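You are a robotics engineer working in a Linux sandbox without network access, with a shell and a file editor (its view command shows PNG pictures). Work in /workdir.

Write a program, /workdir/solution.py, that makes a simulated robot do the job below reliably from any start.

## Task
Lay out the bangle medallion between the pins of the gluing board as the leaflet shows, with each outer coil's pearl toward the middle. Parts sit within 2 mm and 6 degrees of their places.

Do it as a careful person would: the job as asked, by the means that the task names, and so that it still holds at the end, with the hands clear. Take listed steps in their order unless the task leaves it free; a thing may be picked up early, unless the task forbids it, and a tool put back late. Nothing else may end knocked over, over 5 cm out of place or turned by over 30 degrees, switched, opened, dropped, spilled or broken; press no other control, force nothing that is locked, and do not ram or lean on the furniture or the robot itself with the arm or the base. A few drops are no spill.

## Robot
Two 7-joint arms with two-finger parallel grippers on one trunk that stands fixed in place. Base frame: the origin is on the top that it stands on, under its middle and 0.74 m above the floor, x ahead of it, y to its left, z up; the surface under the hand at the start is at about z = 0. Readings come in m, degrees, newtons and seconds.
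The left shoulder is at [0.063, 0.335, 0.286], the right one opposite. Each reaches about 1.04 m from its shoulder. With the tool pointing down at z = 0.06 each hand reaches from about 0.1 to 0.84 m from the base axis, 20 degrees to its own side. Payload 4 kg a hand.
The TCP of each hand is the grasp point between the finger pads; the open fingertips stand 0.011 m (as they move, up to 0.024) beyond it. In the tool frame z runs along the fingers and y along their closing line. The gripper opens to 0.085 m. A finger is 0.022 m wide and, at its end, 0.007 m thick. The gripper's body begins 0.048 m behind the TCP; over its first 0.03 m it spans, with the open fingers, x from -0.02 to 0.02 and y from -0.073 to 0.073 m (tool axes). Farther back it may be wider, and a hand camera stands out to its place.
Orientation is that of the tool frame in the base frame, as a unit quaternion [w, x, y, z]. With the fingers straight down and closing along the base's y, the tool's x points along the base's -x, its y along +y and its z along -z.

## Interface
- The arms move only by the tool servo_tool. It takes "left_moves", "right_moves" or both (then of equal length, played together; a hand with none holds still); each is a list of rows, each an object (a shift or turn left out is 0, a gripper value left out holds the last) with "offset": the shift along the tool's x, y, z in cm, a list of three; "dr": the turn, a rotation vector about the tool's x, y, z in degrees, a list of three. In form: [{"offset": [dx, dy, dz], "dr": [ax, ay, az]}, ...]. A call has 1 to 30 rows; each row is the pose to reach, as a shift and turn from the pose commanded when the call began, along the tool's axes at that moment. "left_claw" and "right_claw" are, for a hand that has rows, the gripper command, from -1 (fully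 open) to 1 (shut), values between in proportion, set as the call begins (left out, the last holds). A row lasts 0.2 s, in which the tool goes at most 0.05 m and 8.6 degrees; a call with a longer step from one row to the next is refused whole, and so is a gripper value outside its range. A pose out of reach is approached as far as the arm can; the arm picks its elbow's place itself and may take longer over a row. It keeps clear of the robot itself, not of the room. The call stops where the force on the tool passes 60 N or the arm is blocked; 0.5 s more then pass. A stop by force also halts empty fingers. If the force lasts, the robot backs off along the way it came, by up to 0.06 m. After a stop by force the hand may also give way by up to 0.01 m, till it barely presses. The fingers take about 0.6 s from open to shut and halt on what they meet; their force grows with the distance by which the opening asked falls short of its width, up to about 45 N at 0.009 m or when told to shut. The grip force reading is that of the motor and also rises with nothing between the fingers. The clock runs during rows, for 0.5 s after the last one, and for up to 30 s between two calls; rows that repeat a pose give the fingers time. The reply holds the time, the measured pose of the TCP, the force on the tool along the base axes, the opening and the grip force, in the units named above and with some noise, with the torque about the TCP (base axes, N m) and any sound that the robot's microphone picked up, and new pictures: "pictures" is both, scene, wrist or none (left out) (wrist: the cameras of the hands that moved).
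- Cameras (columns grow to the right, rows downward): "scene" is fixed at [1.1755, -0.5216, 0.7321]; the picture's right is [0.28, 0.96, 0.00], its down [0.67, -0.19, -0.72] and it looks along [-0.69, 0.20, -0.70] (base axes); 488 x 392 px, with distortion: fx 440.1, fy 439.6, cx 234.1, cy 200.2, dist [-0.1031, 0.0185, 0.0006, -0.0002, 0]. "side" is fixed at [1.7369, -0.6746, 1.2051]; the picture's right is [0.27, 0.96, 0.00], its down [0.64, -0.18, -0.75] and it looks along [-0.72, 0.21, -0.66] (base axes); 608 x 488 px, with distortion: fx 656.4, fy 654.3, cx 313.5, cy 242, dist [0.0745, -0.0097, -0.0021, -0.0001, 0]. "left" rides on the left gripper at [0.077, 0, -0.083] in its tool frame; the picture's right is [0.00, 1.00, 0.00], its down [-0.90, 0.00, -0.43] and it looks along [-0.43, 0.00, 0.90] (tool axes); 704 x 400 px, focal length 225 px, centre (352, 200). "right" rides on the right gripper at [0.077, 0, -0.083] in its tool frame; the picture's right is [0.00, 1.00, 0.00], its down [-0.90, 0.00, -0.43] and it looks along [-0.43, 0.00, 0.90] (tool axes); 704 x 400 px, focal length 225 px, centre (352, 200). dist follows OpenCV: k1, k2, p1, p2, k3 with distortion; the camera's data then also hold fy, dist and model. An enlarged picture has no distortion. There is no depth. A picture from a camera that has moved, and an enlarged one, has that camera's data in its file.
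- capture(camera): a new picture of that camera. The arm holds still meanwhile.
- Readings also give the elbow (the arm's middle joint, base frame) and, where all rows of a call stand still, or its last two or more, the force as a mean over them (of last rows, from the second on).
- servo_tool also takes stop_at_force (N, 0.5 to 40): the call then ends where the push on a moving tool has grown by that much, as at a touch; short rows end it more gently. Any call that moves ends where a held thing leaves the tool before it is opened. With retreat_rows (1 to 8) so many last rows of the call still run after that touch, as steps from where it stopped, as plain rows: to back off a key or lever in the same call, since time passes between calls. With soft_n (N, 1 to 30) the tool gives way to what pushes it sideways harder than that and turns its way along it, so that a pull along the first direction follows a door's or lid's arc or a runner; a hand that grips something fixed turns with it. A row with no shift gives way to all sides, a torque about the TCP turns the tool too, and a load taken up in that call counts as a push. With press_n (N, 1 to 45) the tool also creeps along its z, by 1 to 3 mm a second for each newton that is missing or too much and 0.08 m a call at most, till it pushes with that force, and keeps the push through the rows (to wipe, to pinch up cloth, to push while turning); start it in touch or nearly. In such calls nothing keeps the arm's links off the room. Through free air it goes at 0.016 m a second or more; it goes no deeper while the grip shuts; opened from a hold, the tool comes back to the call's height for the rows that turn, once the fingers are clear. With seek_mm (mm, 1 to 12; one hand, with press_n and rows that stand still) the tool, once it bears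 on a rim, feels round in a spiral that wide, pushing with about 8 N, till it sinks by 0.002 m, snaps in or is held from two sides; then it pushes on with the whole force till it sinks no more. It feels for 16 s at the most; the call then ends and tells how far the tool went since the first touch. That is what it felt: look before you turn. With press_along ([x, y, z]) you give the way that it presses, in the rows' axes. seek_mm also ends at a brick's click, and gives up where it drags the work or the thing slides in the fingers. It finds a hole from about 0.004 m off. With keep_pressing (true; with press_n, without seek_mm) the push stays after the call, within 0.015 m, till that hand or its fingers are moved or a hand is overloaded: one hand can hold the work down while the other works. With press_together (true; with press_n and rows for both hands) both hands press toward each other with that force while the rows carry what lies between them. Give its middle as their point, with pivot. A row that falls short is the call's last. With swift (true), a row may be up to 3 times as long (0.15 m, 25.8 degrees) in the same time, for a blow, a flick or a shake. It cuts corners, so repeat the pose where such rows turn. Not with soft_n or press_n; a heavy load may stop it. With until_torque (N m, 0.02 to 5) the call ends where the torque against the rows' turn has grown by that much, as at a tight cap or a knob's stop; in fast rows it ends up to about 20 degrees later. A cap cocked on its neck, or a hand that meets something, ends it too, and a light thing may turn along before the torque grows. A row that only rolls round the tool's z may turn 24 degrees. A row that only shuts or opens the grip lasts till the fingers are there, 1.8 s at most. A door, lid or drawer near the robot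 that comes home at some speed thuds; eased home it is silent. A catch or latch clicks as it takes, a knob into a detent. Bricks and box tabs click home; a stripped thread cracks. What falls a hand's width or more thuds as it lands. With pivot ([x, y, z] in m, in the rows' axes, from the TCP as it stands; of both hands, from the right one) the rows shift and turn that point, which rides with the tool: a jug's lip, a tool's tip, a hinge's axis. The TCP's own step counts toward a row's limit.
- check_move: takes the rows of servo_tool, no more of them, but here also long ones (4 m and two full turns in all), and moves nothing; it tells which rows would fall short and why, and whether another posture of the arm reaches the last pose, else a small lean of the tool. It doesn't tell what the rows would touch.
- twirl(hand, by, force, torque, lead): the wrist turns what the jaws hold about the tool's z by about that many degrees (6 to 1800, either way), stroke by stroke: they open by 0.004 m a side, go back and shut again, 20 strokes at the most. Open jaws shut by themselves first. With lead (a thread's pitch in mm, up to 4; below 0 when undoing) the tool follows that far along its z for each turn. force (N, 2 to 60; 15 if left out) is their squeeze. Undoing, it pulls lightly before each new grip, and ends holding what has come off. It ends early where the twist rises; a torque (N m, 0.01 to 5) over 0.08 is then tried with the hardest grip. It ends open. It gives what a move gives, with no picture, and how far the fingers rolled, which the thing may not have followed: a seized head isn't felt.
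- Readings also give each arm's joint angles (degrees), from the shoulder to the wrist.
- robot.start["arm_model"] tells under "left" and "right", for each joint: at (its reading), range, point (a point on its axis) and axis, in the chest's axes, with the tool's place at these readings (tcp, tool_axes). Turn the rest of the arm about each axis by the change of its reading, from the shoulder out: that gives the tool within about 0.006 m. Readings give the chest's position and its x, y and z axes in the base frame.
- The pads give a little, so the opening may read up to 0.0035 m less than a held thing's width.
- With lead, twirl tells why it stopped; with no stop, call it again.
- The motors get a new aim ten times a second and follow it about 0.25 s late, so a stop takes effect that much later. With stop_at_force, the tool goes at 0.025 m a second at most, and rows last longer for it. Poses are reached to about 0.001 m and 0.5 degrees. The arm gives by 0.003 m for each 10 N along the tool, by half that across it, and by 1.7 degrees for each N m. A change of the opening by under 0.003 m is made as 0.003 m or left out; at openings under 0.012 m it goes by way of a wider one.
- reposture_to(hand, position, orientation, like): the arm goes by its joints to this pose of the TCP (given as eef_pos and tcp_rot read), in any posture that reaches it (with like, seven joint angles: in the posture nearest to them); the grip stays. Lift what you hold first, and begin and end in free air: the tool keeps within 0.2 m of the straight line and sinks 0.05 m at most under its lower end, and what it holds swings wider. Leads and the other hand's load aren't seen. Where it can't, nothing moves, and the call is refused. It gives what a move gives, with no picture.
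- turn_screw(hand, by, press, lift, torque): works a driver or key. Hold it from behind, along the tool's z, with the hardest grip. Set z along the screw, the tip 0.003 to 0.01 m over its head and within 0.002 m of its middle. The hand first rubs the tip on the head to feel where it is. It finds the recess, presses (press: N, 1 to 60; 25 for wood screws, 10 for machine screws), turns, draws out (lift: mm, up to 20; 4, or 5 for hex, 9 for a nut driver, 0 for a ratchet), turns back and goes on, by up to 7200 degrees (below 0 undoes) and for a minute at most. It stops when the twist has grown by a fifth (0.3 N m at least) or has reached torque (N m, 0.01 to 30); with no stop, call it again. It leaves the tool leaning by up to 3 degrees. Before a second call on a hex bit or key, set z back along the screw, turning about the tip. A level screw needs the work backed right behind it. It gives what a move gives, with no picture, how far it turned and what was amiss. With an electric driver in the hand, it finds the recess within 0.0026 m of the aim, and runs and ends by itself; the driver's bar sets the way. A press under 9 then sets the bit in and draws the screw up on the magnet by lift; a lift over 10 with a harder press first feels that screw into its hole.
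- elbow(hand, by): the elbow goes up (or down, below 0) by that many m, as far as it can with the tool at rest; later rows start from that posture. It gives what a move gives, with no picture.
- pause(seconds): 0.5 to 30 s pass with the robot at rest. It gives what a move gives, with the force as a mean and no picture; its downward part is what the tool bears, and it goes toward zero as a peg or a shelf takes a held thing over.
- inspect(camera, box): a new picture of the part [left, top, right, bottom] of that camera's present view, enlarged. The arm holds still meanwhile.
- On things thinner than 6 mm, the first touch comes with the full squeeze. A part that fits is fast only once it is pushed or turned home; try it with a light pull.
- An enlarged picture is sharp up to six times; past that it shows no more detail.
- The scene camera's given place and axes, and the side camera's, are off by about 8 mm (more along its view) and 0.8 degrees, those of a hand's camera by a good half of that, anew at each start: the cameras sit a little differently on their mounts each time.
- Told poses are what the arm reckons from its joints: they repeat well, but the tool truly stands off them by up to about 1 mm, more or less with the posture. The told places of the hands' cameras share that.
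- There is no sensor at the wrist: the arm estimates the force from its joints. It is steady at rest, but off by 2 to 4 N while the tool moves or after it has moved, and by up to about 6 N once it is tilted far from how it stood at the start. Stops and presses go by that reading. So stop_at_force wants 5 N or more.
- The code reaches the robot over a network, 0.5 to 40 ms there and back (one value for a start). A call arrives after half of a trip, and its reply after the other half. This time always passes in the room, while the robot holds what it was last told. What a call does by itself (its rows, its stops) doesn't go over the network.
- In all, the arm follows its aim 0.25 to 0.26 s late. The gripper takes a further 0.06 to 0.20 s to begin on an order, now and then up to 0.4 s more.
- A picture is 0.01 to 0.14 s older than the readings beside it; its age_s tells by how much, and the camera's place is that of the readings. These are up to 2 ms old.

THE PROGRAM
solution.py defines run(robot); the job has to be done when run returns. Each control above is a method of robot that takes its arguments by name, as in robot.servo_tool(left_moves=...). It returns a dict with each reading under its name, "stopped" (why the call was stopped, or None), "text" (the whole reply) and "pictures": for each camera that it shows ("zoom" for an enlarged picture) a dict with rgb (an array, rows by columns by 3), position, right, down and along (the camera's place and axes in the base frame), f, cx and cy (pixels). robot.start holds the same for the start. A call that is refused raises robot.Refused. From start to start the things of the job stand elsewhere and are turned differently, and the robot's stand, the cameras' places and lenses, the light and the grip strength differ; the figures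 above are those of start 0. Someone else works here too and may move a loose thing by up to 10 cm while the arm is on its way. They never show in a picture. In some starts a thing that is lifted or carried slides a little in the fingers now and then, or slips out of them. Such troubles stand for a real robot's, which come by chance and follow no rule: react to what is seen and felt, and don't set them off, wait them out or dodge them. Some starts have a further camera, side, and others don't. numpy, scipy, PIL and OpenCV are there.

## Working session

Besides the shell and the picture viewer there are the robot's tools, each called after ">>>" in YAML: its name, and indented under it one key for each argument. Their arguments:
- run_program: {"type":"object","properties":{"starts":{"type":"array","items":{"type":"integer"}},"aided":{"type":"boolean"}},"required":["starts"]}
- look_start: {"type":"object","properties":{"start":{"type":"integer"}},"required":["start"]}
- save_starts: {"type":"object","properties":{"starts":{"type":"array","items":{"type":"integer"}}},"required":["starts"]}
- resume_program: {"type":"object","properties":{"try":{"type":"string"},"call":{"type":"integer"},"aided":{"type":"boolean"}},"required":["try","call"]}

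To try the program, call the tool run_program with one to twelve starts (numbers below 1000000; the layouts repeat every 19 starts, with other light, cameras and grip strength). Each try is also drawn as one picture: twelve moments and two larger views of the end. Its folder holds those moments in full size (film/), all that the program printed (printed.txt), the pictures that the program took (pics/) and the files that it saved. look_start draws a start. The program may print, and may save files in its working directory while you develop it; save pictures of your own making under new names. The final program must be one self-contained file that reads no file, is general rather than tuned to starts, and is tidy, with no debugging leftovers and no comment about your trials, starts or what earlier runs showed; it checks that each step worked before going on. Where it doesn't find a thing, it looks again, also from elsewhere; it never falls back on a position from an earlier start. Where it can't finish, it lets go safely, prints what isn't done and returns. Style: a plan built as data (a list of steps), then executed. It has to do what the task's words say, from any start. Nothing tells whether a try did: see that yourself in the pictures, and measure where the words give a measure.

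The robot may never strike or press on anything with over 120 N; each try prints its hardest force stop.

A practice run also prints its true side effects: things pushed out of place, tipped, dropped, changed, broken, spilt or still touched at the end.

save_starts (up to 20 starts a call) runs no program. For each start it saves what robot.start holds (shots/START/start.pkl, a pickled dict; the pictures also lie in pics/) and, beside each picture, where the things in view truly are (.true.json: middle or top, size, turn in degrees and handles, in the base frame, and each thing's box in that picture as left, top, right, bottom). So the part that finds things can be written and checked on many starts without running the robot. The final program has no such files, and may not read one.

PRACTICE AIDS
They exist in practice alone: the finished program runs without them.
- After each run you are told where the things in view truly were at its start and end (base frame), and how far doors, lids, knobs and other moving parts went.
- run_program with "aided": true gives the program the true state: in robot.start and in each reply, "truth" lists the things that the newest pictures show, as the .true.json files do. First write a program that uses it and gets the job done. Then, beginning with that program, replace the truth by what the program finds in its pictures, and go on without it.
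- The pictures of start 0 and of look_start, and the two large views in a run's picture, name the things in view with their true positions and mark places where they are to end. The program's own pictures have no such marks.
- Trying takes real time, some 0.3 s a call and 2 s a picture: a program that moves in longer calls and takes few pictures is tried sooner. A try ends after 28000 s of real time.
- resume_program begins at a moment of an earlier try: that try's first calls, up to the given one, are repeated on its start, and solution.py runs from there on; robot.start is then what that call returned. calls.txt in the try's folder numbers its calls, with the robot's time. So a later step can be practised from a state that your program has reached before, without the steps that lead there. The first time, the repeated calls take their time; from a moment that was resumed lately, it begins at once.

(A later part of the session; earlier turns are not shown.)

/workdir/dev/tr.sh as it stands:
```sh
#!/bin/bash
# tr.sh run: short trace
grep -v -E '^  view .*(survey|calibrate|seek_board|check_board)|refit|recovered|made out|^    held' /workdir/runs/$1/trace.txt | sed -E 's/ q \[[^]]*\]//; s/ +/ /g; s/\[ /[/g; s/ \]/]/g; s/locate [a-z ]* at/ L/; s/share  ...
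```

>>> run_program:
  starts: [0,9,3,14,18,10]
  aided: true

```text
start 0: the program ran to its end; ended at 490 s after 478 calls; force stops 0; side effects: none; picture: runs/016_start0/film.png
truly, at the start (base frame, m): pink centre piece middle [0.549, -0.249, 0.006], turned -138.0 degrees; pearl coil middle [0.688, -0.446, 0.005], turned -61.0 degrees; pearl coil middle [0.734, -0.522, 0.005], turned 164.0 degrees; pearl coil middle [0.627, -0.505, 0.005], turned -112.0 degrees; pearl coil middle [0.675, -0.569, 0.005], turned -42.0 degrees; pearl coil middle [0.57, -0.546, 0.005], turned 76.0 degrees; pearl coil middle [0.6, -0.595, 0.005], turned -76.0 degrees; pearl coil middle [0.532, -0.61, 0.005], turned 139.0 degrees; pearl coil middle [0.667, -0.643, 0.005], turned 58.0 degrees; thin bangle middle [0.416, -0.162, 0.018], turned 138.0 degrees; thin bangle middle [0.35, -0.234, 0.018], turned 138.0 degrees; thin bangle middle [0.284, -0.306, 0.018], turned 138.0 degrees; loose pearl middle [0.464, -0.319, 0.017], turned 162.0 degrees; hanging ring middle [0.372, -0.367, 0.004], turned 129.0 degrees; tight pompom middle [0.156, -0.417, 0.017], turned -93.0 degrees; medallion leaflet middle [0.32, -0.633, 0.133], turned 134.0 degrees
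truly, at the end (base frame, m): pink centre piece middle [0.496, -0.449, 0.024], turned -161.0 degrees; pearl coil middle [0.546, -0.45, 0.023], turned 2.0 degrees; pearl coil middle [0.462, -0.415, 0.023], turned 134.0 degrees; pearl coil middle [0.531, -0.484, 0.023], turned -43.0 degrees; pearl coil middle [0.497, -0.401, 0.023], turned 91.0 degrees; pearl coil middle [0.461, -0.485, 0.023], turned -136.0 degrees; pearl coil middle [0.531, -0.415, 0.023], turned 43.0 degrees; pearl coil middle [0.496, -0.499, 0.023], turned -90.0 degrees; pearl coil middle [0.447, -0.45, 0.023], turned -180.0 degrees; thin bangle middle [0.416, -0.162, 0.018], turned 138.0 degrees; thin bangle middle [0.494, -0.444, 0.028], turned 102.0 degrees; thin bangle middle [0.496, -0.45, 0.021], turned 138.0 degrees; loose pearl middle [0.464, -0.319, 0.017], turned 162.0 degrees; hanging ring middle [0.372, -0.367, 0.004], turned 129.0 degrees; tight pompom middle [0.156, -0.417, 0.017], turned -93.0 degrees; gluing board middle [0.497, -0.45, 0.016], turned 135.0 degrees
coil 5: it doesn't lie on its seat yet.
coil 6: it doesn't lie on its seat yet.
coil 6: it doesn't lie on its seat yet.
bangle 1: it doesn't lie on its seat yet.
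bangle 2: it doesn't lie on its seat yet.
bangle 2: it doesn't lie on its seat yet.
bangle 2: the fingers can't get at it.
bangle 2: the fingers can't get at it.
bangle 2: the fingers can't get at it.
bangle 2: the fingers can't get at it.
bangle 2: the fingers can't get at it.
Stopping: the bangle 2 can't be laid.
Not done, or not seen to be: bangle 2, bangle 3, pearl, hanging ring, pompom.
real 398 s, 159 pictures

start 9: the program ran to its end; ended at 601 s after 656 calls; force stops 0; side effects: none; picture: runs/016_start9/film.png
truly, at the start (base frame, m): pink centre piece middle [0.471, -0.237, 0.006], turned 37.0 degrees; pearl coil middle [0.711, -0.434, 0.005], turned -64.0 degrees; pearl coil middle [0.686, -0.504, 0.005], turned 141.0 degrees; pearl coil middle [0.619, -0.512, 0.005], turned -134.0 degrees; pearl coil middle [0.653, -0.556, 0.005], turned -34.0 degrees; pearl coil middle [0.565, -0.556, 0.005], turned 80.0 degrees; pearl coil middle [0.623, -0.604, 0.005], turned -85.0 degrees; pearl coil middle [0.488, -0.629, 0.005], turned 146.0 degrees; pearl coil middle [0.589, -0.697, 0.005], turned 4.0 degrees; thin bangle middle [0.391, -0.175, 0.018], turned 136.0 degrees; thin bangle middle [0.323, -0.246, 0.018], turned 136.0 degrees; thin bangle middle [0.255, -0.316, 0.018], turned 136.0 degrees; loose pearl middle [0.39, -0.29, 0.017], turned 123.0 degrees; hanging ring middle [0.179, -0.383, 0.004], turned -114.0 degrees; tight pompom middle [0.364, -0.393, 0.017], turned 126.0 degrees; medallion leaflet middle [0.278, -0.674, 0.133], turned 128.0 degrees
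truly, at the end (base frame, m): pink centre piece middle [0.496, -0.451, 0.024], turned 9.0 degrees; pearl coil middle [0.532, -0.416, 0.023], turned 43.0 degrees; pearl coil middle [0.546, -0.451, 0.023], turned 0.0 degrees; pearl coil middle [0.497, -0.5, 0.023], turned -87.0 degrees; pearl coil middle [0.532, -0.485, 0.023], turned -45.0 degrees; pearl coil middle [0.462, -0.486, 0.023], turned -136.0 degrees; pearl coil middle [0.462, -0.416, 0.023], turned 135.0 degrees; pearl coil middle [0.496, -0.402, 0.023], turned 91.0 degrees; pearl coil middle [0.447, -0.451, 0.023], turned -178.0 degrees; thin bangle middle [0.495, -0.451, 0.027], turned 98.0 degrees; thin bangle middle [0.497, -0.45, 0.021], turned 100.0 degrees; thin bangle middle [0.495, -0.451, 0.024], turned 120.0 degrees; loose pearl middle [0.497, -0.45, 0.024], turned 102.0 degrees; hanging ring middle [0.434, -0.513, 0.022], turned -108.0 degrees; tight pompom middle [0.557, -0.391, 0.035], turned 134.0 degrees; gluing board middle [0.497, -0.451, 0.016], turned 135.0 degrees
coil 3: it doesn't lie on its seat yet.
coil 6: it doesn't lie on its seat yet.
coil 6: it doesn't lie on its seat yet.
bangle 2: it doesn't lie on its seat yet.
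bangle 2: it doesn't lie on its seat yet.
bangle 3: it doesn't lie on its seat yet.
bangle 3: it doesn't lie on its seat yet.
bangle 3: it doesn't lie on its seat yet.
hanging ring: the fingers can't get at it.
hanging ring: the fingers can't get at it.
The medallion is laid out.
real 438 s, 224 pictures

start 3: the program ran to its end; ended at 758 s after 625 calls; force stops 0; side effects: none; picture: runs/016_start3/film.png
truly, at the start (base frame, m): pink centre piece middle [0.46, -0.265, 0.006], turned 142.0 degrees; pearl coil middle [0.683, -0.399, 0.005], turned -58.0 degrees; pearl coil middle [0.717, -0.478, 0.005], turned -163.0 degrees; pearl coil middle [0.608, -0.501, 0.005], turned -153.0 degrees; pearl coil middle [0.652, -0.467, 0.005], turned -60.0 degrees; pearl coil middle [0.571, -0.574, 0.005], turned 91.0 degrees; pearl coil middle [0.683, -0.597, 0.005], turned -111.0 degrees; pearl coil middle [0.528, -0.621, 0.005], turned 153.0 degrees; pearl coil middle [0.658, -0.653, 0.005], turned 32.0 degrees; thin bangle middle [0.384, -0.176, 0.018], turned 135.0 degrees; thin bangle middle [0.315, -0.245, 0.018], turned 135.0 degrees; thin bangle middle [0.246, -0.315, 0.018], turned 135.0 degrees; loose pearl middle [0.414, -0.347, 0.017], turned 132.0 degrees; hanging ring middle [0.341, -0.418, 0.004], turned 139.0 degrees; tight pompom middle [0.581, -0.293, 0.017], turned -172.0 degrees; medallion leaflet middle [0.291, -0.598, 0.133], turned 133.0 degrees
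truly, at the end (base frame, m): pink centre piece middle [0.496, -0.451, 0.024], turned 120.0 degrees; pearl coil middle [0.545, -0.451, 0.023], turned 3.0 degrees; pearl coil middle [0.532, -0.416, 0.023], turned 45.0 degrees; pearl coil middle [0.497, -0.5, 0.024], turned -88.0 degrees; pearl coil middle [0.531, -0.485, 0.023], turned -44.0 degrees; pearl coil middle [0.462, -0.485, 0.023], turned -137.0 degrees; pearl coil middle [0.463, -0.416, 0.023], turned 135.0 degrees; pearl coil middle [0.497, -0.401, 0.023], turned 88.0 degrees; pearl coil middle [0.448, -0.451, 0.023], turned 178.0 degrees; thin bangle middle [0.496, -0.451, 0.027], turned 129.0 degrees; thin bangle middle [0.497, -0.451, 0.021], turned 97.0 degrees; thin bangle middle [0.496, -0.451, 0.024], turned 128.0 degrees; loose pearl middle [0.354, -0.468, 0.005], turned 20.0 degrees; hanging ring middle [0.341, -0.418, 0.004], turned 139.0 degrees; tight pompom middle [0.581, -0.293, 0.017], turned -172.0 degrees; gluing board middle [0.497, -0.451, 0.016], turned 135.0 degrees
coil 2: the fingers closed on nothing.
coil 2: it isn't to be seen in the fingers.
coil 2: the fingers closed on nothing.
coil 4: it doesn't lie on its seat yet.
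coil 8: the fingers closed on nothing.
bangle 3: the fingers closed on nothing.
bangle 3: it isn't to be seen in the fingers.
pearl: the fingers closed on nothing.
pearl: the fingers closed on nothing.
pearl: the fingers closed on nothing.
pearl: the fingers closed on nothing.
pearl: the fingers closed on nothing.
pearl: the fingers closed on nothing.
pearl: the fingers closed on nothing.
Stopping: the pearl can't be laid.
Not done, or not seen to be: pearl, hanging ring, pompom.
real 521 s, 237 pictures

start 14: the program ran to its end; ended at 431 s after 469 calls; force stops 0; side effects: none; picture: runs/016_start14/film.png
truly, at the start (base frame, m): pink centre piece middle [0.478, -0.255, 0.006], turned -59.0 degrees; pearl coil middle [0.705, -0.439, 0.005], turned -35.0 degrees; pearl coil middle [0.685, -0.622, 0.005], turned -158.0 degrees; pearl coil middle [0.618, -0.527, 0.005], turned -145.0 degrees; pearl coil middle [0.705, -0.516, 0.005], turned -29.0 degrees; pearl coil middle [0.565, -0.551, 0.005], turned 79.0 degrees; pearl coil middle [0.637, -0.586, 0.005], turned -84.0 degrees; pearl coil middle [0.488, -0.649, 0.005], turned 121.0 degrees; pearl coil middle [0.418, -0.624, 0.005], turned 21.0 degrees; thin bangle middle [0.342, -0.233, 0.018], turned 139.0 degrees; thin bangle middle [0.277, -0.307, 0.018], turned 139.0 degrees; thin bangle middle [0.213, -0.38, 0.018], turned 139.0 degrees; loose pearl middle [0.445, -0.339, 0.017], turned 135.0 degrees; hanging ring middle [0.369, -0.362, 0.004], turned 43.0 degrees; tight pompom middle [0.325, -0.53, 0.017], turned 144.0 degrees; gluing board middle [0.496, -0.451, 0.016], turned 135.0 degrees
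truly, at the end (base frame, m): pink centre piece middle [0.496, -0.451, 0.024], turned -82.0 degrees; pearl coil middle [0.545, -0.45, 0.023], turned 1.0 degrees; pearl coil middle [0.447, -0.451, 0.024], turned -179.0 degrees; pearl coil middle [0.496, -0.5, 0.023], turned -89.0 degrees; pearl coil middle [0.531, -0.416, 0.023], turned 43.0 degrees; pearl coil middle [0.462, -0.486, 0.023], turned -136.0 degrees; pearl coil middle [0.531, -0.486, 0.023], turned -44.0 degrees; pearl coil middle [0.461, -0.416, 0.023], turned 135.0 degrees; pearl coil middle [0.496, -0.402, 0.023], turned 93.0 degrees; thin bangle middle [0.497, -0.452, 0.024], turned 100.0 degrees; thin bangle middle [0.496, -0.451, 0.021], turned 108.0 degrees; thin bangle middle [0.496, -0.45, 0.027], turned 140.0 degrees; loose pearl middle [0.496, -0.452, 0.024], turned 119.0 degrees; hanging ring middle [0.434, -0.514, 0.022], turned 5.0 degrees; tight pompom middle [0.556, -0.392, 0.035], turned 175.0 degrees; gluing board middle [0.496, -0.451, 0.016], turned 135.0 degrees
bangle 3: it doesn't lie on its seat yet.
The medallion is laid out.
real 313 s, 141 pictures

start 18: the program ran to its end; ended at 470 s after 505 calls; force stops 0; side effects: none; picture: runs/016_start18/film.png
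truly, at the start (base frame, m): pink centre piece middle [0.306, 0.448, 0.006], turned -119.0 degrees; pearl coil middle [0.404, 0.622, 0.005], turned 23.0 degrees; pearl coil middle [0.532, 0.678, 0.005], turned -133.0 degrees; pearl coil middle [0.536, 0.587, 0.005], turned -40.0 degrees; pearl coil middle [0.601, 0.669, 0.005], turned 47.0 degrees; pearl coil middle [0.501, 0.627, 0.005], turned -165.0 degrees; pearl coil middle [0.6, 0.557, 0.005], turned -16.0 degrees; pearl coil middle [0.668, 0.484, 0.005], turned -135.0 degrees; pearl coil middle [0.672, 0.566, 0.005], turned 97.0 degrees; thin bangle middle [0.237, 0.339, 0.018], turned -134.0 degrees; thin bangle middle [0.307, 0.271, 0.018], turned -134.0 degrees; thin bangle middle [0.377, 0.202, 0.018], turned -134.0 degrees; loose pearl middle [0.323, 0.351, 0.017], turned -162.0 degrees; hanging ring middle [0.39, 0.379, 0.004], turned -51.0 degrees; tight pompom middle [0.461, 0.247, 0.017], turned -20.0 degrees; gluing board middle [0.486, 0.461, 0.016], turned -135.0 degrees
truly, at the end (base frame, m): pink centre piece middle [0.487, 0.461, 0.024], turned -105.0 degrees; pearl coil middle [0.486, 0.51, 0.023], turned 90.0 degrees; pearl coil middle [0.452, 0.496, 0.023], turned 134.0 degrees; pearl coil middle [0.536, 0.461, 0.023], turned 2.0 degrees; pearl coil middle [0.486, 0.412, 0.023], turned -89.0 degrees; pearl coil middle [0.522, 0.495, 0.023], turned 46.0 degrees; pearl coil middle [0.521, 0.426, 0.023], turned -45.0 degrees; pearl coil middle [0.437, 0.461, 0.023], turned 179.0 degrees; pearl coil middle [0.451, 0.426, 0.023], turned -137.0 degrees; thin bangle middle [0.486, 0.461, 0.024], turned -103.0 degrees; thin bangle middle [0.487, 0.461, 0.021], turned -104.0 degrees; thin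 bangle middle [0.487, 0.46, 0.027], turned -97.0 degrees; loose pearl middle [0.486, 0.46, 0.024], turned -147.0 degrees; hanging ring middle [0.549, 0.398, 0.022], turned -52.0 degrees; tight pompom middle [0.427, 0.522, 0.035], turned 9.0 degrees; gluing board middle [0.486, 0.461, 0.016], turned -135.0 degrees
bangle 1: it doesn't lie on its seat yet.
bangle 3: it doesn't lie on its seat yet.
The medallion is laid out.
real 334 s, 162 pictures

start 10: the program ran to its end; ended at 673 s after 484 calls; force stops 0; side effects: none; picture: runs/016_start10/film.png
truly, at the start (base frame, m): pink centre piece middle [0.558, -0.229, 0.006], turned -35.0 degrees; pearl coil middle [0.692, -0.42, 0.005], turned -40.0 degrees; pearl coil middle [0.729, -0.579, 0.005], turned -172.0 degrees; pearl coil middle [0.659, -0.467, 0.005], turned -168.0 degrees; pearl coil middle [0.623, -0.519, 0.005], turned -18.0 degrees; pearl coil middle [0.556, -0.554, 0.005], turned 67.0 degrees; pearl coil middle [0.609, -0.603, 0.005], turned -81.0 degrees; pearl coil middle [0.527, -0.612, 0.005], turned 138.0 degrees; pearl coil middle [0.563, -0.663, 0.005], turned -21.0 degrees; thin bangle middle [0.419, -0.197, 0.018], turned 136.0 degrees; thin bangle middle [0.351, -0.268, 0.018], turned 136.0 degrees; thin bangle middle [0.283, -0.338, 0.018], turned 136.0 degrees; hanging ring middle [0.233, -0.26, 0.004], turned 72.0 degrees; tight pompom middle [0.332, -0.439, 0.017], turned 86.0 degrees; medallion leaflet middle [0.244, -0.645, 0.133], turned 121.0 degrees; gluing board middle [0.497, -0.451, 0.016], turned 135.0 degrees
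truly, at the end (base frame, m): pink centre piece middle [0.496, -0.45, 0.024], turned -55.0 degrees; pearl coil middle [0.546, -0.451, 0.023], turned 2.0 degrees; pearl coil middle [0.463, -0.416, 0.024], turned 135.0 degrees; pearl coil middle [0.617, -0.46, 0.014], turned -138.0 degrees; pearl coil middle [0.531, -0.485, 0.023], turned -45.0 degrees; pearl coil middle [0.462, -0.486, 0.023], turned -134.0 degrees; pearl coil middle [0.532, -0.416, 0.023], turned 46.0 degrees; pearl coil middle [0.496, -0.499, 0.023], turned -90.0 degrees; pearl coil middle [0.497, -0.403, 0.024], turned 92.0 degrees; thin bangle middle [0.419, -0.197, 0.018], turned 136.0 degrees; thin bangle middle [0.351, -0.268, 0.018], turned 136.0 degrees; thin bangle middle [0.283, -0.338, 0.018], turned 136.0 degrees; loose pearl middle [0.45, -0.282, 0.017], turned 114.0 degrees; hanging ring middle [0.233, -0.26, 0.004], turned 72.0 degrees; tight pompom middle [0.332, -0.439, 0.017], turned 86.0 degrees; gluing board middle [0.497, -0.451, 0.016], turned 135.0 degrees
coil 2: the arm stopped short (stopped in row 5 (right hand): the held thing left the tool; the commanded pose is now the measured one).
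coil 3: the arm stopped short (stopped in row 4 (right hand): the held thing left the tool; the commanded pose is now the measured one).
coil 3: the fingers closed on nothing.
coil 4: the arm stopped short (stopped in row 5 (right hand): the held thing left the tool; the commanded pose is now the measured one).
coil 5: it doesn't lie on its seat yet.
coil 8: the fingers can't get at it.
coil 8: the fingers can't get at it.
coil 8: the fingers can't get at it.
coil 8: the fingers can't get at it.
coil 8: the fingers can't get at it.
coil 8: the fingers can't get at it.
coil 8: the fingers can't get at it.
Stopping: the coil 8 can't be laid.
Not done, or not seen to be: coil 8, bangle 1, bangle 2, bangle 3, pearl, hanging ring, pompom.
real 520 s, 194 pictures
```

```bash
cd /workdir; W=150 dev/tr.sh 016_start0 | sed -n '/== bangle 2/,$p' | grep -v '^survey' | head -42 | tail -32
```

```text
  L [495.3 -451.2 56.3] yaw -37.4 lean 0.3 moved [-0.5 0.7 0.1] 0.0 0.81/146 T d[-0.7 -0.2] z0 tilt 1
 lower True err [0.3 0.3 -0] F [-0.6 0.7 -0.1]
 view 116 hold c386 t379 p[497.4 -451.2 48.7] h-143 tw232 lean0 F [-0.6 0.7 -0.1] op 66.7/17
  L [496.7 -450.6 33.2] yaw -37.6 lean 0.2 moved [0.1 -0 0.3] 0.0 0.79/143 T d[-0.3 0.4] z0 tilt 1
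 board [496.16 -451.1 17.18] -134.94 0.75/166
 view 118 attempt c392 t383 p[496.1 -451.5 72.2] h-142 tw233 lean0 F [2 -0.9 -0.4] op 71.0/0
  L [495.1 -449.2 25.2] yaw -135.0 lean 6.1 moved [-1.1 1.9 3.9] -0.1 0.88/159 T d[0.1 -0.2] z4 tilt 7
 seated bangle 2 False [-0.6 -2.1 3.9] lean 6.1 
 view 119 down c394 t385 p[438.1 -485.7 103.1] h-150 tw232 lean0 F [-0.2 0 -1] op 84.6/0
  L [495.3 -449.4 25.3] yaw -135.2 lean 8.4 moved [-0.9 1.5 3.8] -0.2 0.91/163 T d[0.3 -0.4] z4 tilt 7
  L [495.2 -448.9 24.7] yaw 0.1 lean 0.0 moved [-1 2 -3.3] 0.1 0.81/145 T d[0.2 0.1] z4 tilt 7
 board [496.29 -451.11 17.29] -134.94 0.93/147
 seated bangle 2 False [-0.6 -1.9 3.8] lean 8.4 
 board [496 -451.12 17.31] -134.84 0.68/187
 view 122 free_bangle c398 t388 p[496.8 -451.4 82] h165 tw180 lean0 F [0.5 0.8 -0.2] op 33.9/0
  L [495.1 -451.9 18.7] yaw -134.8 lean 0.0 moved [-0.9 -0.8 -4.8] -0.0 0.66/119 T d[-0.9 0.1] z-0
 lower True err [-0.3 -0.4 -0.3] F [1.1 -2.6 3.3]
 board [496.16 -449.83 17.09] -134.97 0.70/160
 view 124 attempt c412 t401 p[498.6 -447.7 71.5] h-139 tw236 lean0 F [0.3 1.1 -1] op 33.9/0
  L [495.2 -450 18.4] yaw -135.0 lean 0.0 moved [-1 -0.1 -2.9] 0.0 0.61/110 T d[-0.8 0] z-1
 seated bangle 2 False [0.8 -0.6 -2.9] lean 0.0 
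 view 125 down c414 t402 p[435.4 -482.2 106.1] h-150 tw232 lean0 F [0.2 0 0.9] op 85.0/0
  L [493.3 -443.6 24.7] yaw -135.3 lean 8.4 moved [-2 5.8 -0.6] -0.1 0.89/160 T d[-0.7 0.4] z8 tilt 14
  L [493.6 -444.1 26.6] yaw 0.6 lean 14.9 moved [-1.8 5.3 -1.4] 0.6 0.96/172 T d[-0.4 -0.1] z10 tilt 14
!! choose_grip the fingers can't get at it
!! pick the fingers can't get at it
 view 126 down c417 t406 p[436.9 -483.3 98.9] h-150 tw231 lean0 F [0.3 2.1 -0.4] op 85.0/0
 view 127 down c419 t407 p[434.4 -478.1 107.7] h-150 tw231 lean0 F [1 0.3 -1.9] op 85.0/0
  L [493.6 -444.2 26.8] yaw 0.6 lean 14.9 moved [0 -0 0.2] -0.0 0.95/171 T d[-0.4 -0.2] z10 tilt 14
!! choose_grip the fingers can't get at it
!! pick the fingers can't get at it
 view 128 down c422 t410 p[437.6 -483.2 99] h-150 tw231 lean0 F [-0.1 -0.4 2] op 85.0/0
```

```bash
cd /workdir; W=150 dev/tr.sh 016_start10 | sed -n '/== coil 2/,/== coil 5/p' | grep -v -E '^survey|^ board' | head -90
```

```text
== coil 2
 view 28 down c72 t90 p[481.3 -668.2 82.3] h-130 tw268 lean0 F [-1.5 -0.2 1.1] op 85.1/0
  L [525.4 -612.1 -0] yaw -41.5 lean 0.0 moved [0.6 3.8 -0] -41.5 1.00/124 T d[-1.6 -0.1] z-0 dyaw 0.5
 grip p[519 -607.6 28.9] h145 tw176 lean0 op 42.5 held [7.8 0 29] cpu 1.6
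 view 29 pick c74 t95 p[519.4 -607.1 73.1] h145 tw176 lean0 F [-2.2 -0.3 2.5] op 42.8/0
  L [525.4 -611.6 0.5] yaw -41.0 lean 0.0 moved [-0 0.4 0.5] 0.5 1.00/124 T d[-1.6 0.4] z0 dyaw 1.0
 lower True err [0.4 0.5 -0.1] F [-0.7 1.1 0.9]
 STOPPED stopped in row 5 (right hand): the held thing left the tool; the commanded pose is now the measured one p[518.7 -606.9 77.1] h145 tw176 lean0
!! pick the arm stopped short (stopped in row 5 (right hand): the held thing left the tool; the commanded pose is now the measured one)
 view 30 down c87 t107 p[429.7 -427.6 99] h160 tw174 lean0 F [-0.5 -0.6 0.5] op 84.9/0
 view 31 down c89 t109 p[472.3 -567.8 81.3] h140 tw170 lean1 F [-1.5 1.4 1.6] op 84.9/0
  L [523.1 -612.3 0.1] yaw -37.0 lean 0.0 moved [-1.7 -0.4 0.1] -37.0 1.00/124 T d[-2.9 0.7] z0 dyaw 0.0
 grip p[521.6 -616.5 29.6] h70 tw98 lean5 op 42.5 held [-7 -0 28.9] cpu 1.9
 view 32 pick c91 t114 p[521.6 -617 73.2] h70 tw98 lean5 F [-3.3 0.7 0.7] op 42.1/0
  L [523.1 -612.6 0.5] yaw -37.2 lean 0.0 moved [-0.1 -0.3 0.4] -0.2 1.00/124 T d[-2.9 0.4] z0 dyaw -0.2
 lower True err [0.1 0.3 0] F [-1.6 -0.3 0.8]
 picked op 28.3/5 [-7.1 0.2 29.2]
 view 34 hold c99 t128 p[499.5 -499.5 77.2] h-163 tw219 lean5 F [-2 -0.4 0.7] op 28.3/5
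  L [493.1 -501.9 47] yaw 87.9 lean 0.5 moved [-2.2 -0.7 -0.5] -2.0 0.90/112 T d[-0.9 -0.9] z-0 dyaw -1.1 tilt 1
 lower True err [0 0.4 0.3] F [-2.6 0 0.6]
 view 35 hold c107 t134 p[501.5 -497.6 48.8] h-162 tw220 lean5 F [-2.6 0 0.6] op 28.3/4
  L [495 -500.2 18.5] yaw 87.8 lean 0.2 moved [-0 -0.2 -0.1] -1.7 0.91/113 T d[-1 -1.2] z-0 dyaw -2.2
 view 37 attempt c111 t137 p[501.2 -498.5 73] h-163 tw220 lean5 F [0.2 1.2 -0.3] op 33.1/0
  L [495.3 -500.1 18.4] yaw 88.8 lean 0.0 moved [0.2 0.4 0.3] -1.0 0.97/120 T d[-0.7 -1.1] z0 dyaw -1.2
 seated coil 2 True [0.4 -0.2 0.3] lean 0.0 yaw -1.0
== coil 3
 view 38 down c113 t139 p[558.1 -546.5 81.9] h-160 tw223 lean0 F [0.7 0.2 0.7] op 85.1/0
  L [622.7 -519 -0] yaw 160.8 lean 0.0 moved [0.4 4.4 -0] 160.8 1.00/124 T d[-0.3 0] z-0 dyaw -1.2
 grip p[627.1 -519.7 29.4] h170 tw188 lean5 op 42.5 held [-7 -0 28.9] cpu 0.5
 view 39 pick c115 t141 p[627 -519.3 72.6] h170 tw188 lean5 F [-0.2 0.6 1.2] op 42.8/0
  L [622.8 -519 0.1] yaw 159.8 lean 0.0 moved [0.1 -0 0.2] -1.0 0.98/122 T d[-0.2 -0] z0 dyaw -2.2
 lower True err [-0.2 0.3 0.4] F [-0.8 1.2 -0.9]
 picked op 29.7/5 [-7.3 -0.2 29.5]
 STOPPED stopped in row 4 (right hand): the held thing left the tool; the commanded pose is now the measured one p[544 -492.3 78.2] h147 tw164 lean6 g
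!! place the arm stopped short (stopped in row 4 (right hand): the held thing left the tool; the commanded pose is now the measured one)
 view 40 down c124 t155 p[435.9 -416.6 99.6] h150 tw162 lean0 F [-0.3 0.8 2.1] op 85.1/0
 view 41 down c126 t157 p[481.9 -456 99.5] h150 tw166 lean0 F [-0.4 0.8 0.9] op 85.1/0
 view 50 down c141 t185 p[658.7 -403.6 82.7] h90 tw96 lean0 F [-0.8 -0.1 0.7] op 85.1/0
  L [656.4 -467.1 -0] yaw 11.3 lean 0.0 moved [-2.2 4.6 -0] 11.3 0.99/123 T d[-2.6 -0.1] z-0 dyaw -0.7
 grip p[659.4 -472.3 29.5] h120 tw131 lean5 op 42.5 held [-8.6 -0 28.9] cpu 1.4
 view 51 pick c143 t188 p[659 -472.9 73.4] h120 tw131 lean5 F [-0.7 1.5 0.6] op 42.8/0
  L [656.6 -467.3 0.6] yaw 11.8 lean 0.0 moved [0.2 -0.3 0.6] 0.5 1.00/124 T d[-2.4 -0.3] z1 dyaw -0.2
 lower True err [-0.2 -0.2 0] F [0.3 0.8 0.8]
!! pick the fingers closed on nothing
 view 52 down c150 t201 p[460.8 -391.4 99.7] h120 tw128 lean0 F [-1.7 -0.8 0.5] op 85.1/0
 view 61 down c165 t227 p[655.6 -400.6 82.6] h90 tw96 lean0 F [-1.8 -2.2 -0.4] op 85.1/0
 view 70 down c180 t258 p[607.6 -444.2 81.3] h80 tw91 lean0 F [-3.5 -1 0.8] op 85.1/0
  L [594.9 -508.9 0.4] yaw 159.2 lean 0.0 moved [0 3.6 0.4] 159.2 1.00/124 T d[-1.1 -0.9] z0 dyaw -0.8
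 grip p[597.6 -509.3 30.1] h170 tw189 lean10 op 42.5 held [-7.8 -0 28.8] cpu 0.7
 view 71 pick c182 t262 p[598 -508.3 73.9] h170 tw188 lean10 F [-0.5 0.8 0] op 42.8/0
  L [595.7 -509.1 0.1] yaw 158.2 lean 0.0 moved [0.8 -0.2 -0.3] -1.0 1.00/124 T d[-0.3 -1.1] z0 dyaw -1.8
 lower True err [0.1 0.4 -0.3] F [-0.3 1.3 0.2]
 picked op 29.7/4 [-7.9 -0.1 28.8]
 view 73 hold c189 t274 p[531.2 -488.2 77.7] h146 tw162 lean10 F [-1.9 -0.2 -1.9] op 29.7/4
  L [528.8 -487.3 48.3] yaw 133.5 lean 0.2 moved [0 -0.7 0.3] -1.5 0.94/117 T d[-1.2 -0.3] z0 dyaw -3.5
 lower True err [0.2 0.1 -0] F [-1 -0.3 -1.7]
 view 74 hold c200 t283 p[532.6 -486.5 47.8] h147 tw162 lean10 F [-1 -0.3 -1.7] op 29.7/4
  L [529.8 -485.4 18.7] yaw 139.0 lean 0.2 moved [-0.5 0.3 0.3] 4.2 0.94/117 T d[-1.2 -0.4] z1 dyaw 2.0
 lower True err [0.2 -0.2 0] F [-1.5 0.7 0.5]
 view 75 hold c204 t286 p[533.1 -487.1 47.6] h145 tw160 lean10 F [-1.5 0.7 0.5] op 29.7/4
  L [530.7 -486.2 18.2] yaw 136.5 lean 0.1 moved [0.3 -0.3 -0.2] 1.5 0.95/118 T d[-0.3 -1.2] z0 dyaw 1.5
 view 77 attempt c214 t293 p[532.6 -486.9 74.4] h144 tw159 lean10 F [-2.4 1.5 0.2] op 33.1/0
  L [529.6 -486.1 18.3] yaw 134.6 lean 0.0 moved [-0.3 -0.6 0.5] -0.2 0.98/122 T d[-1.4 -1.1] z0 dyaw -0.4
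 seated coil 3 True [-0.2 0.6 0.5] lean 0.0 yaw -0.2
== coil 4
 view 78 down c216 t295 p[565.6 -422.9 81.6] h150 tw160 lean0 F [-1.8 -1.4 -0.5] op 85.1/0
  L [628.9 -457 -0.1] yaw 11.8 lean 0.0 moved [4 0.5 -0.1] 11.8 0.99/123 T d[-2.1 0] z-0 dyaw -0.2
 grip p[631 -460.6 29.9] h120 tw128 lean10 op 42.5 held [-9.4 -0 28.8] cpu 0.8
 view 79 pick c218 t297 p[631.6 -459.7 74.4] h120 tw128 lean10 F [-2.3 -0.4 -0.3] op 42.8/0
  L [629.3 -457 0.4] yaw 12.3 lean 0.0 moved [0.4 -0.1 0.5] 0.5 1.00/124 T d[-1.7 -0] z0 dyaw 0.3
 lower True err [0.4 -0 0.2] F [-1.2 -1 0.3]
 picked op 28.3/3 [-9.6 0.2 28.9]
 STOPPED stopped in row 5 (right hand): the held thing left the tool; the commanded pose is now the measured one p[612 -457.1 78.5] h159 tw170 lean10 
!! place the arm stopped short (stopped in row 5 (right hand): the held thing left the tool; the commanded pose is now the measured one)
 view 80 down c226 t311 p[429.7 -426.8 99.8] h160 tw174 lean0 F [-1.8 -0.1 0.3] op 85.1/0
 view 81 down c228 t313 p[544.1 -432.2 80.5] h160 tw172 lean0 F [-2.1 0.8 -0.2] op 85.1/0
 view 90 down c243 t340 p[690.1 -355.4 81.6] h90 tw92 lean0 F [-0.6 -0.9 -1.4] op 85.1/0
  L [691.2 -420.6 0.8] yaw 138.3 lean 0.0 moved [1.6 3.2 0.8] 138.3 1.00/124 T d[-0.8 -0.6] z1 dyaw -1.7
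 grip p[694.9 -423.2 30.2] h145 tw152 lean5 op 42.5 held [-7 -0 28.9] cpu 0.7
 view 91 pick c245 t343 p[695.7 -423.5 73.9] h145 tw152 lean5 F [0.1 0 0.1] op 43.2/0
  L [691.7 -420.8 0.1] yaw 136.8 lean 0.0 moved [0.4 -0.2 -0.7] -1.5 0.98/121 T d[-0.3 -0.8] z0 dyaw -3.2
 lower True err [0.3 0.3 0.5] F [-2.5 -0.8 -0.3]
 picked op 29.2/5 [-7.2 0.5 29.4]
 view 93 hold c253 t351 p[548.6 -450.5 77.9] h-173 tw202 lean5 F [-1.6 0 1] op 29.2/6
  L [544 -451 47.7] yaw 178.3 lean 0.2 moved [-0.1 0.5 -0.2] -1.5 0.87/108 T d[-1 0] z-0 dyaw -3.7
 lower True err [-0.1 0.3 0.1] F [-0.3 -0.2 0]
 view 94 hold c258 t355 p[549.3 -449.8 49] h-172 tw202 lean5 F [-0.3 -0.2 0] op 29.2/5
  L [544.7 -450.1 19.2] yaw -177.5 lean 0.1 moved [-0 0.3 0.4] 2.8 0.93/115 T d[-0.3 -0.1] z0 dyaw -0.5
 view 96 attempt c264 t359 p[549.7 -450.2 73.6] h-173 tw201 lean5 F [-0.3 1.9 -0.8] op 34.0/0
  L [545.3 -450.8 18.4] yaw -178.2 lean 0.0 moved [0.8 -0 0.1] 2.0 0.99/123 T d[-0.7 0.2] z0 dyaw -0.2
```

```bash
cd /workdir; for r in runs/015_* runs/016_*; do echo -n "${r#runs/}: "; grep -E '^    picked|held thing left|closed on nothing|seen in the fingers' $r/trace.txt | sed -E 's/.*picked op ([0-9.]+\/[0-9]+).*/\1/; s/.*STOPPED.*//; s/!!.*left the tool.*/SLIP/; s/!! pick.*nothing/NONE/; s/!! check_hold.*/UNSEEN/; s/!! place.*//' | tr '\n' ' ' | sed 's/  */ /g'; echo; done
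```

```text
015_start0: 28.9/18 29.6/17 29.3/17 28.5/18 29.3/17 28.9/17 28.9/17 29.3/17 29.3/18 28.9/18 66.7/18 66.7/16 66.7/16 66.7/16 9.0/31 47.2/16 
015_start6: 29.3/19 28.4/17 29.6/18 29.3/19 28.4/19 29.3/19 29.3/19 28.4/17 28.4/17 66.7/19 66.7/19 66.7/19 8.7/20 47.3/18 39.7/9 
015_start8: 28.8/18 28.5/19 28.8/18 29.5/18 29.5/18 29.3/19 29.5/19 28.5/18 28.5/18 66.8/19 66.8/18 66.8/18 8.8/19 46.7/18 40.0/11 
015_start9: 29.6/19 28.5/17 29.6/17 28.9/18 28.9/18 29.6/18 29.6/18 28.9/18 28.5/16 28.9/16 66.7/18 66.7/18 66.3/18 9.0/20 48.0/18 48.0/18 
016_start0: 28.5/17 29.6/18 29.3/16 28.9/17 28.9/17 29.3/18 28.9/16 28.9/18 29.3/17 28.5/16 29.3/18 28.9/17 66.7/17 66.7/17 
016_start10: 29.2/4 28.3/4 SLIP 28.3/5 29.7/5 SLIP NONE 29.7/4 28.3/3 SLIP 29.2/5 29.2/5 29.2/5 29.2/5 
016_start14: 29.3/20 29.3/19 28.9/19 29.6/19 29.6/20 29.3/19 29.3/19 28.9/19 28.3/19 66.8/19 66.8/18 66.8/20 8.8/23 46.8/20 39.3/10 
016_start18: 28.8/19 28.8/18 29.5/19 28.8/20 29.5/18 29.3/19 29.3/19 29.5/19 28.8/19 66.5/18 66.5/18 66.5/19 8.8/23 48.0/19 39.5/16 
016_start3: 29.6/5 28.4/3 NONE 28.4/4 UNSEEN NONE 29.9/6 29.3/4 29.6/5 29.6/5 29.3/4 29.3/5 NONE 28.7/5 66.7/5 66.7/4 NONE 64.1/0 UNSEEN 66.7/5 NONE NONE NONE NONE NONE NONE NONE 
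016_start9: 29.6/17 28.5/16 29.6/17 29.3/18 28.9/18 29.6/18 29.3/18 29.6/19 29.6/18 29.3/18 28.9/16 66.7/18 66.7/19 66.7/18 9.0/18 47.2/18 40.2/9 
```

```bash
cd /workdir; W=150 dev/tr.sh 016_start3 | sed -n '/== coil 2/,/== coil 3/p;/== pearl/,$p' | grep -v -E '^survey|^ board' | head -64
```

```text
== coil 2
 view 28 down c70 t82 p[556.6 -547.9 80.8] h-140 tw243 lean0 F [0 -0.3 0.4] op 84.7/0
  L [608.2 -502 -0.1] yaw 26.7 lean 0.0 moved [-0.6 1.7 -0.1] 26.7 1.00/124 T d[0.2 -1] z-0 dyaw -0.3
 grip p[611.2 -505 29.9] h135 tw149 lean10 op 42.5 held [-9.4 -0 28.8] cpu 0.8
 view 29 pick c72 t86 p[611.5 -505.5 74.7] h135 tw149 lean10 F [-0.5 -0.9 0] op 42.9/0
  L [608.5 -502.4 0.2] yaw 26.7 lean 0.0 moved [0.3 -0.3 0.3] 0.0 1.00/124 T d[0.5 -1.4] z0 dyaw -0.3
 lower True err [-0.4 0 -0] F [-1.5 1.5 1.2]
!! pick the fingers closed on nothing
 view 30 down c81 t100 p[445.7 -407.1 99.7] h140 tw150 lean0 F [-1 0.5 1.5] op 85.3/0
 view 31 down c83 t102 p[556.9 -458.5 80.7] h140 tw154 lean0 F [0.1 1.1 0.6] op 85.3/0
 view 40 down c98 t129 p[602.8 -426.2 81.2] h80 tw90 lean0 F [-0.6 0.3 0.6] op 85.3/0
  L [591.5 -492.3 0.1] yaw 27.7 lean 0.0 moved [0.9 1.8 0.1] 27.7 0.99/123 T d[0.5 -1.3] z0 dyaw -0.3
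 grip p[594.5 -495.3 30.1] h135 tw149 lean10 op 42.5 held [-9.4 -0 28.8] cpu 1.0
 view 41 pick c100 t132 p[593.9 -495.7 74] h135 tw149 lean10 F [-1.8 1.4 0.1] op 42.3/0
  L [591.6 -492 0.3] yaw 28.0 lean 0.0 moved [0.1 0.3 0.2] 0.3 1.00/124 T d[0.6 -1] z0 dyaw 0.0
 lower True err [-0.3 -0 -0.5] F [-1.5 0.1 1]
 picked op 28.4/4 [-9.7 -0.3 28.5]
 view 43 hold c107 t145 p[503.3 -500.3 77.7] h-163 tw222 lean10 F [0.7 0.3 0] op 28.4/4
 locate coil NONE
!! hold it isn't to be seen in the fingers
!! place it isn't to be seen in the fingers
 lower True err [0.3 0.1 0] F [-0.1 1 1.2]
 view 44 down c115 t155 p[444.1 -407.9 99.8] h140 tw151 lean0 F [-1.4 0.3 -0.3] op 85.3/0
 view 53 down c130 t176 p[604.4 -424.1 82.2] h80 tw89 lean0 F [-0.9 0.3 0.9] op 85.3/0
  L [591.3 -492 0.1] yaw 26.3 lean 0.2 moved [-0.6 -0.6 -0.9] -1.5 1.00/124 T d[0.3 -1] z0 dyaw -0.7
 grip p[595.6 -496.3 29.6] h135 tw150 lean5 op 42.5 held [-8.6 -0 28.9] cpu 1.6
 view 54 pick c132 t180 p[595.7 -496.5 74.1] h135 tw150 lean5 F [-1.1 0.4 1.1] op 42.9/0
  L [591.5 -492.3 0.1] yaw 26.5 lean 0.2 moved [0.2 -0.3 0] 0.2 0.99/123 T d[0.5 -1.3] z0 dyaw -0.5
 lower True err [-0 -0.2 0.3] F [-0.2 0.9 0]
!! pick the fingers closed on nothing
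 view 55 down c139 t192 p[445.3 -407.2 98.8] h140 tw150 lean0 F [-2.3 0.1 0.7] op 85.3/0
 view 64 down c154 t213 p[603.9 -424.4 81.3] h80 tw89 lean0 F [-0.6 -1.3 0.9] op 85.3/0
  L [591.2 -492.8 -0.1] yaw 29.4 lean 0.2 moved [-0.3 -0.5 -0.2] 3.0 0.99/123 T d[0.2 -0.8] z-0 dyaw -0.6
 grip p[593 -496.6 29.9] h115 tw127 lean10 op 42.5 held [-9.4 -0 28.8] cpu 1.7
 view 65 pick c156 t217 p[592.7 -496 74.2] h115 tw128 lean10 F [-2.2 0.8 -0.3] op 42.9/0
  L [590.8 -493.7 0] yaw 29.7 lean 0.2 moved [-0.5 -0.9 0.2] 0.3 1.00/124 T d[-0.2 -1.7] z0 dyaw -0.3
 lower True err [-0 -0.2 -0.1] F [-2.3 0.6 -0.2]
 picked op 29.9/6 [-9.6 -0.2 28.6]
 view 67 hold c163 t224 p[501.7 -501 77.1] h175 tw198 lean10 F [-3.1 0.5 -0.5] op 29.9/6
  L [497.1 -501.8 47.1] yaw 90.1 lean 0.2 moved [-0.3 -1.2 -0.1] 0.3 0.96/119 T d[1.1 -0.8] z0 dyaw -0.9 tilt 1
 lower True err [0.1 -0.2 0.2] F [-0.3 -0.2 0.3]
 view 68 hold c171 t230 p[502.2 -499.9 54.6] h175 tw198 lean11 F [-0.3 -0.2 0.3] op 29.9/6
  L [498.1 -501 24.7] yaw 89.9 lean 0.3 moved [0.4 -0.3 0.1] 0.0 0.96/119 T d[1.1 -1] z-0 dyaw -1.1 tilt 1
 view 70 attempt c181 t237 p[501.9 -499.3 74.3] h175 tw198 lean11 F [-1.6 1.2 0.3] op 33.6/0
  L [498.3 -500.5 18.7] yaw 92.0 lean 0.0 moved [0.6 0 1.2] 2.0 1.00/124 T d[1.3 -1.5] z1 dyaw -0.0 tilt 2
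 seated coil 2 True [0 -0.6 1.2] lean 0.0 yaw 2.0
== coil 3
== pearl
 view 173 down c482 t582 p[362.4 -305.2 94.2] h140 tw134 lean0 F [-2.4 1.2 0.9] op 85.3/0
  L [414.4 -347.8 12] yaw -0.0 lean 0.0 moved [-0.5 0.8 0] 0.0 1.00/72 T d[0.4 -0.8] z0
 grip p[414.4 -347.8 39.4] h130 tw132 lean0 op 21.8 held [-0 0 27.4] cpu 0.5
 view 174 pick c484 t584 p[414.4 -348.1 71.4] h130 tw132 lean1 F [-1.7 0.5 0.1] op 21.5/0
  L [414.4 -347.9 12] yaw -0.0 lean 0.0 moved [0 -0.1 -0] 0.0 1.00/72 T d[0.4 -0.9] z-0
 lower True err [0.3 0.1 0.7] F [-0.8 -0.3 0.8]
!! pick the fingers closed on nothing
 view 175 down c491 t592 p[463.6 -392.8 99.6] h120 tw128 lean0 F [-0.9 0.6 1] op 85.3/0
 view 176 down c493 t594 p[363 -304.3 93.9] h140 tw134 lean0 F [0 -0.1 1] op 85.3/0
  L [415 -347.5 12] yaw -0.0 lean 0.0 moved [0.6 0.5 0] 0.0 0.72/52 T d[61 120.5] z14 tilt 97
  L [415 -347.5 12] yaw 0.0 lean 0.0 moved [0.6 0.5 0] 0.0 0.74/53 T d[61 120.5] z14 tilt 97
 grip p[415 -347.5 39.4] h150 tw152 lean0 op 21.8 held [0 -0 27.4] cpu 0.5
 view 177 pick c495 t597 p[415.4 -348 71.4] h150 tw152 lean0 F [-1.4 0.8 -0.2] op 22.0/0
  L [416.7 -348.3 12] yaw 0.0 lean 0.0 moved [1.7 -0.9 -0] 0.0 0.67/48 T d[62.7 119.7] z14 tilt 97
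 lower True err [0.1 0.1 -0.5] F [-0.8 0.4 0.4]
!! pick the fingers closed on nothing
```

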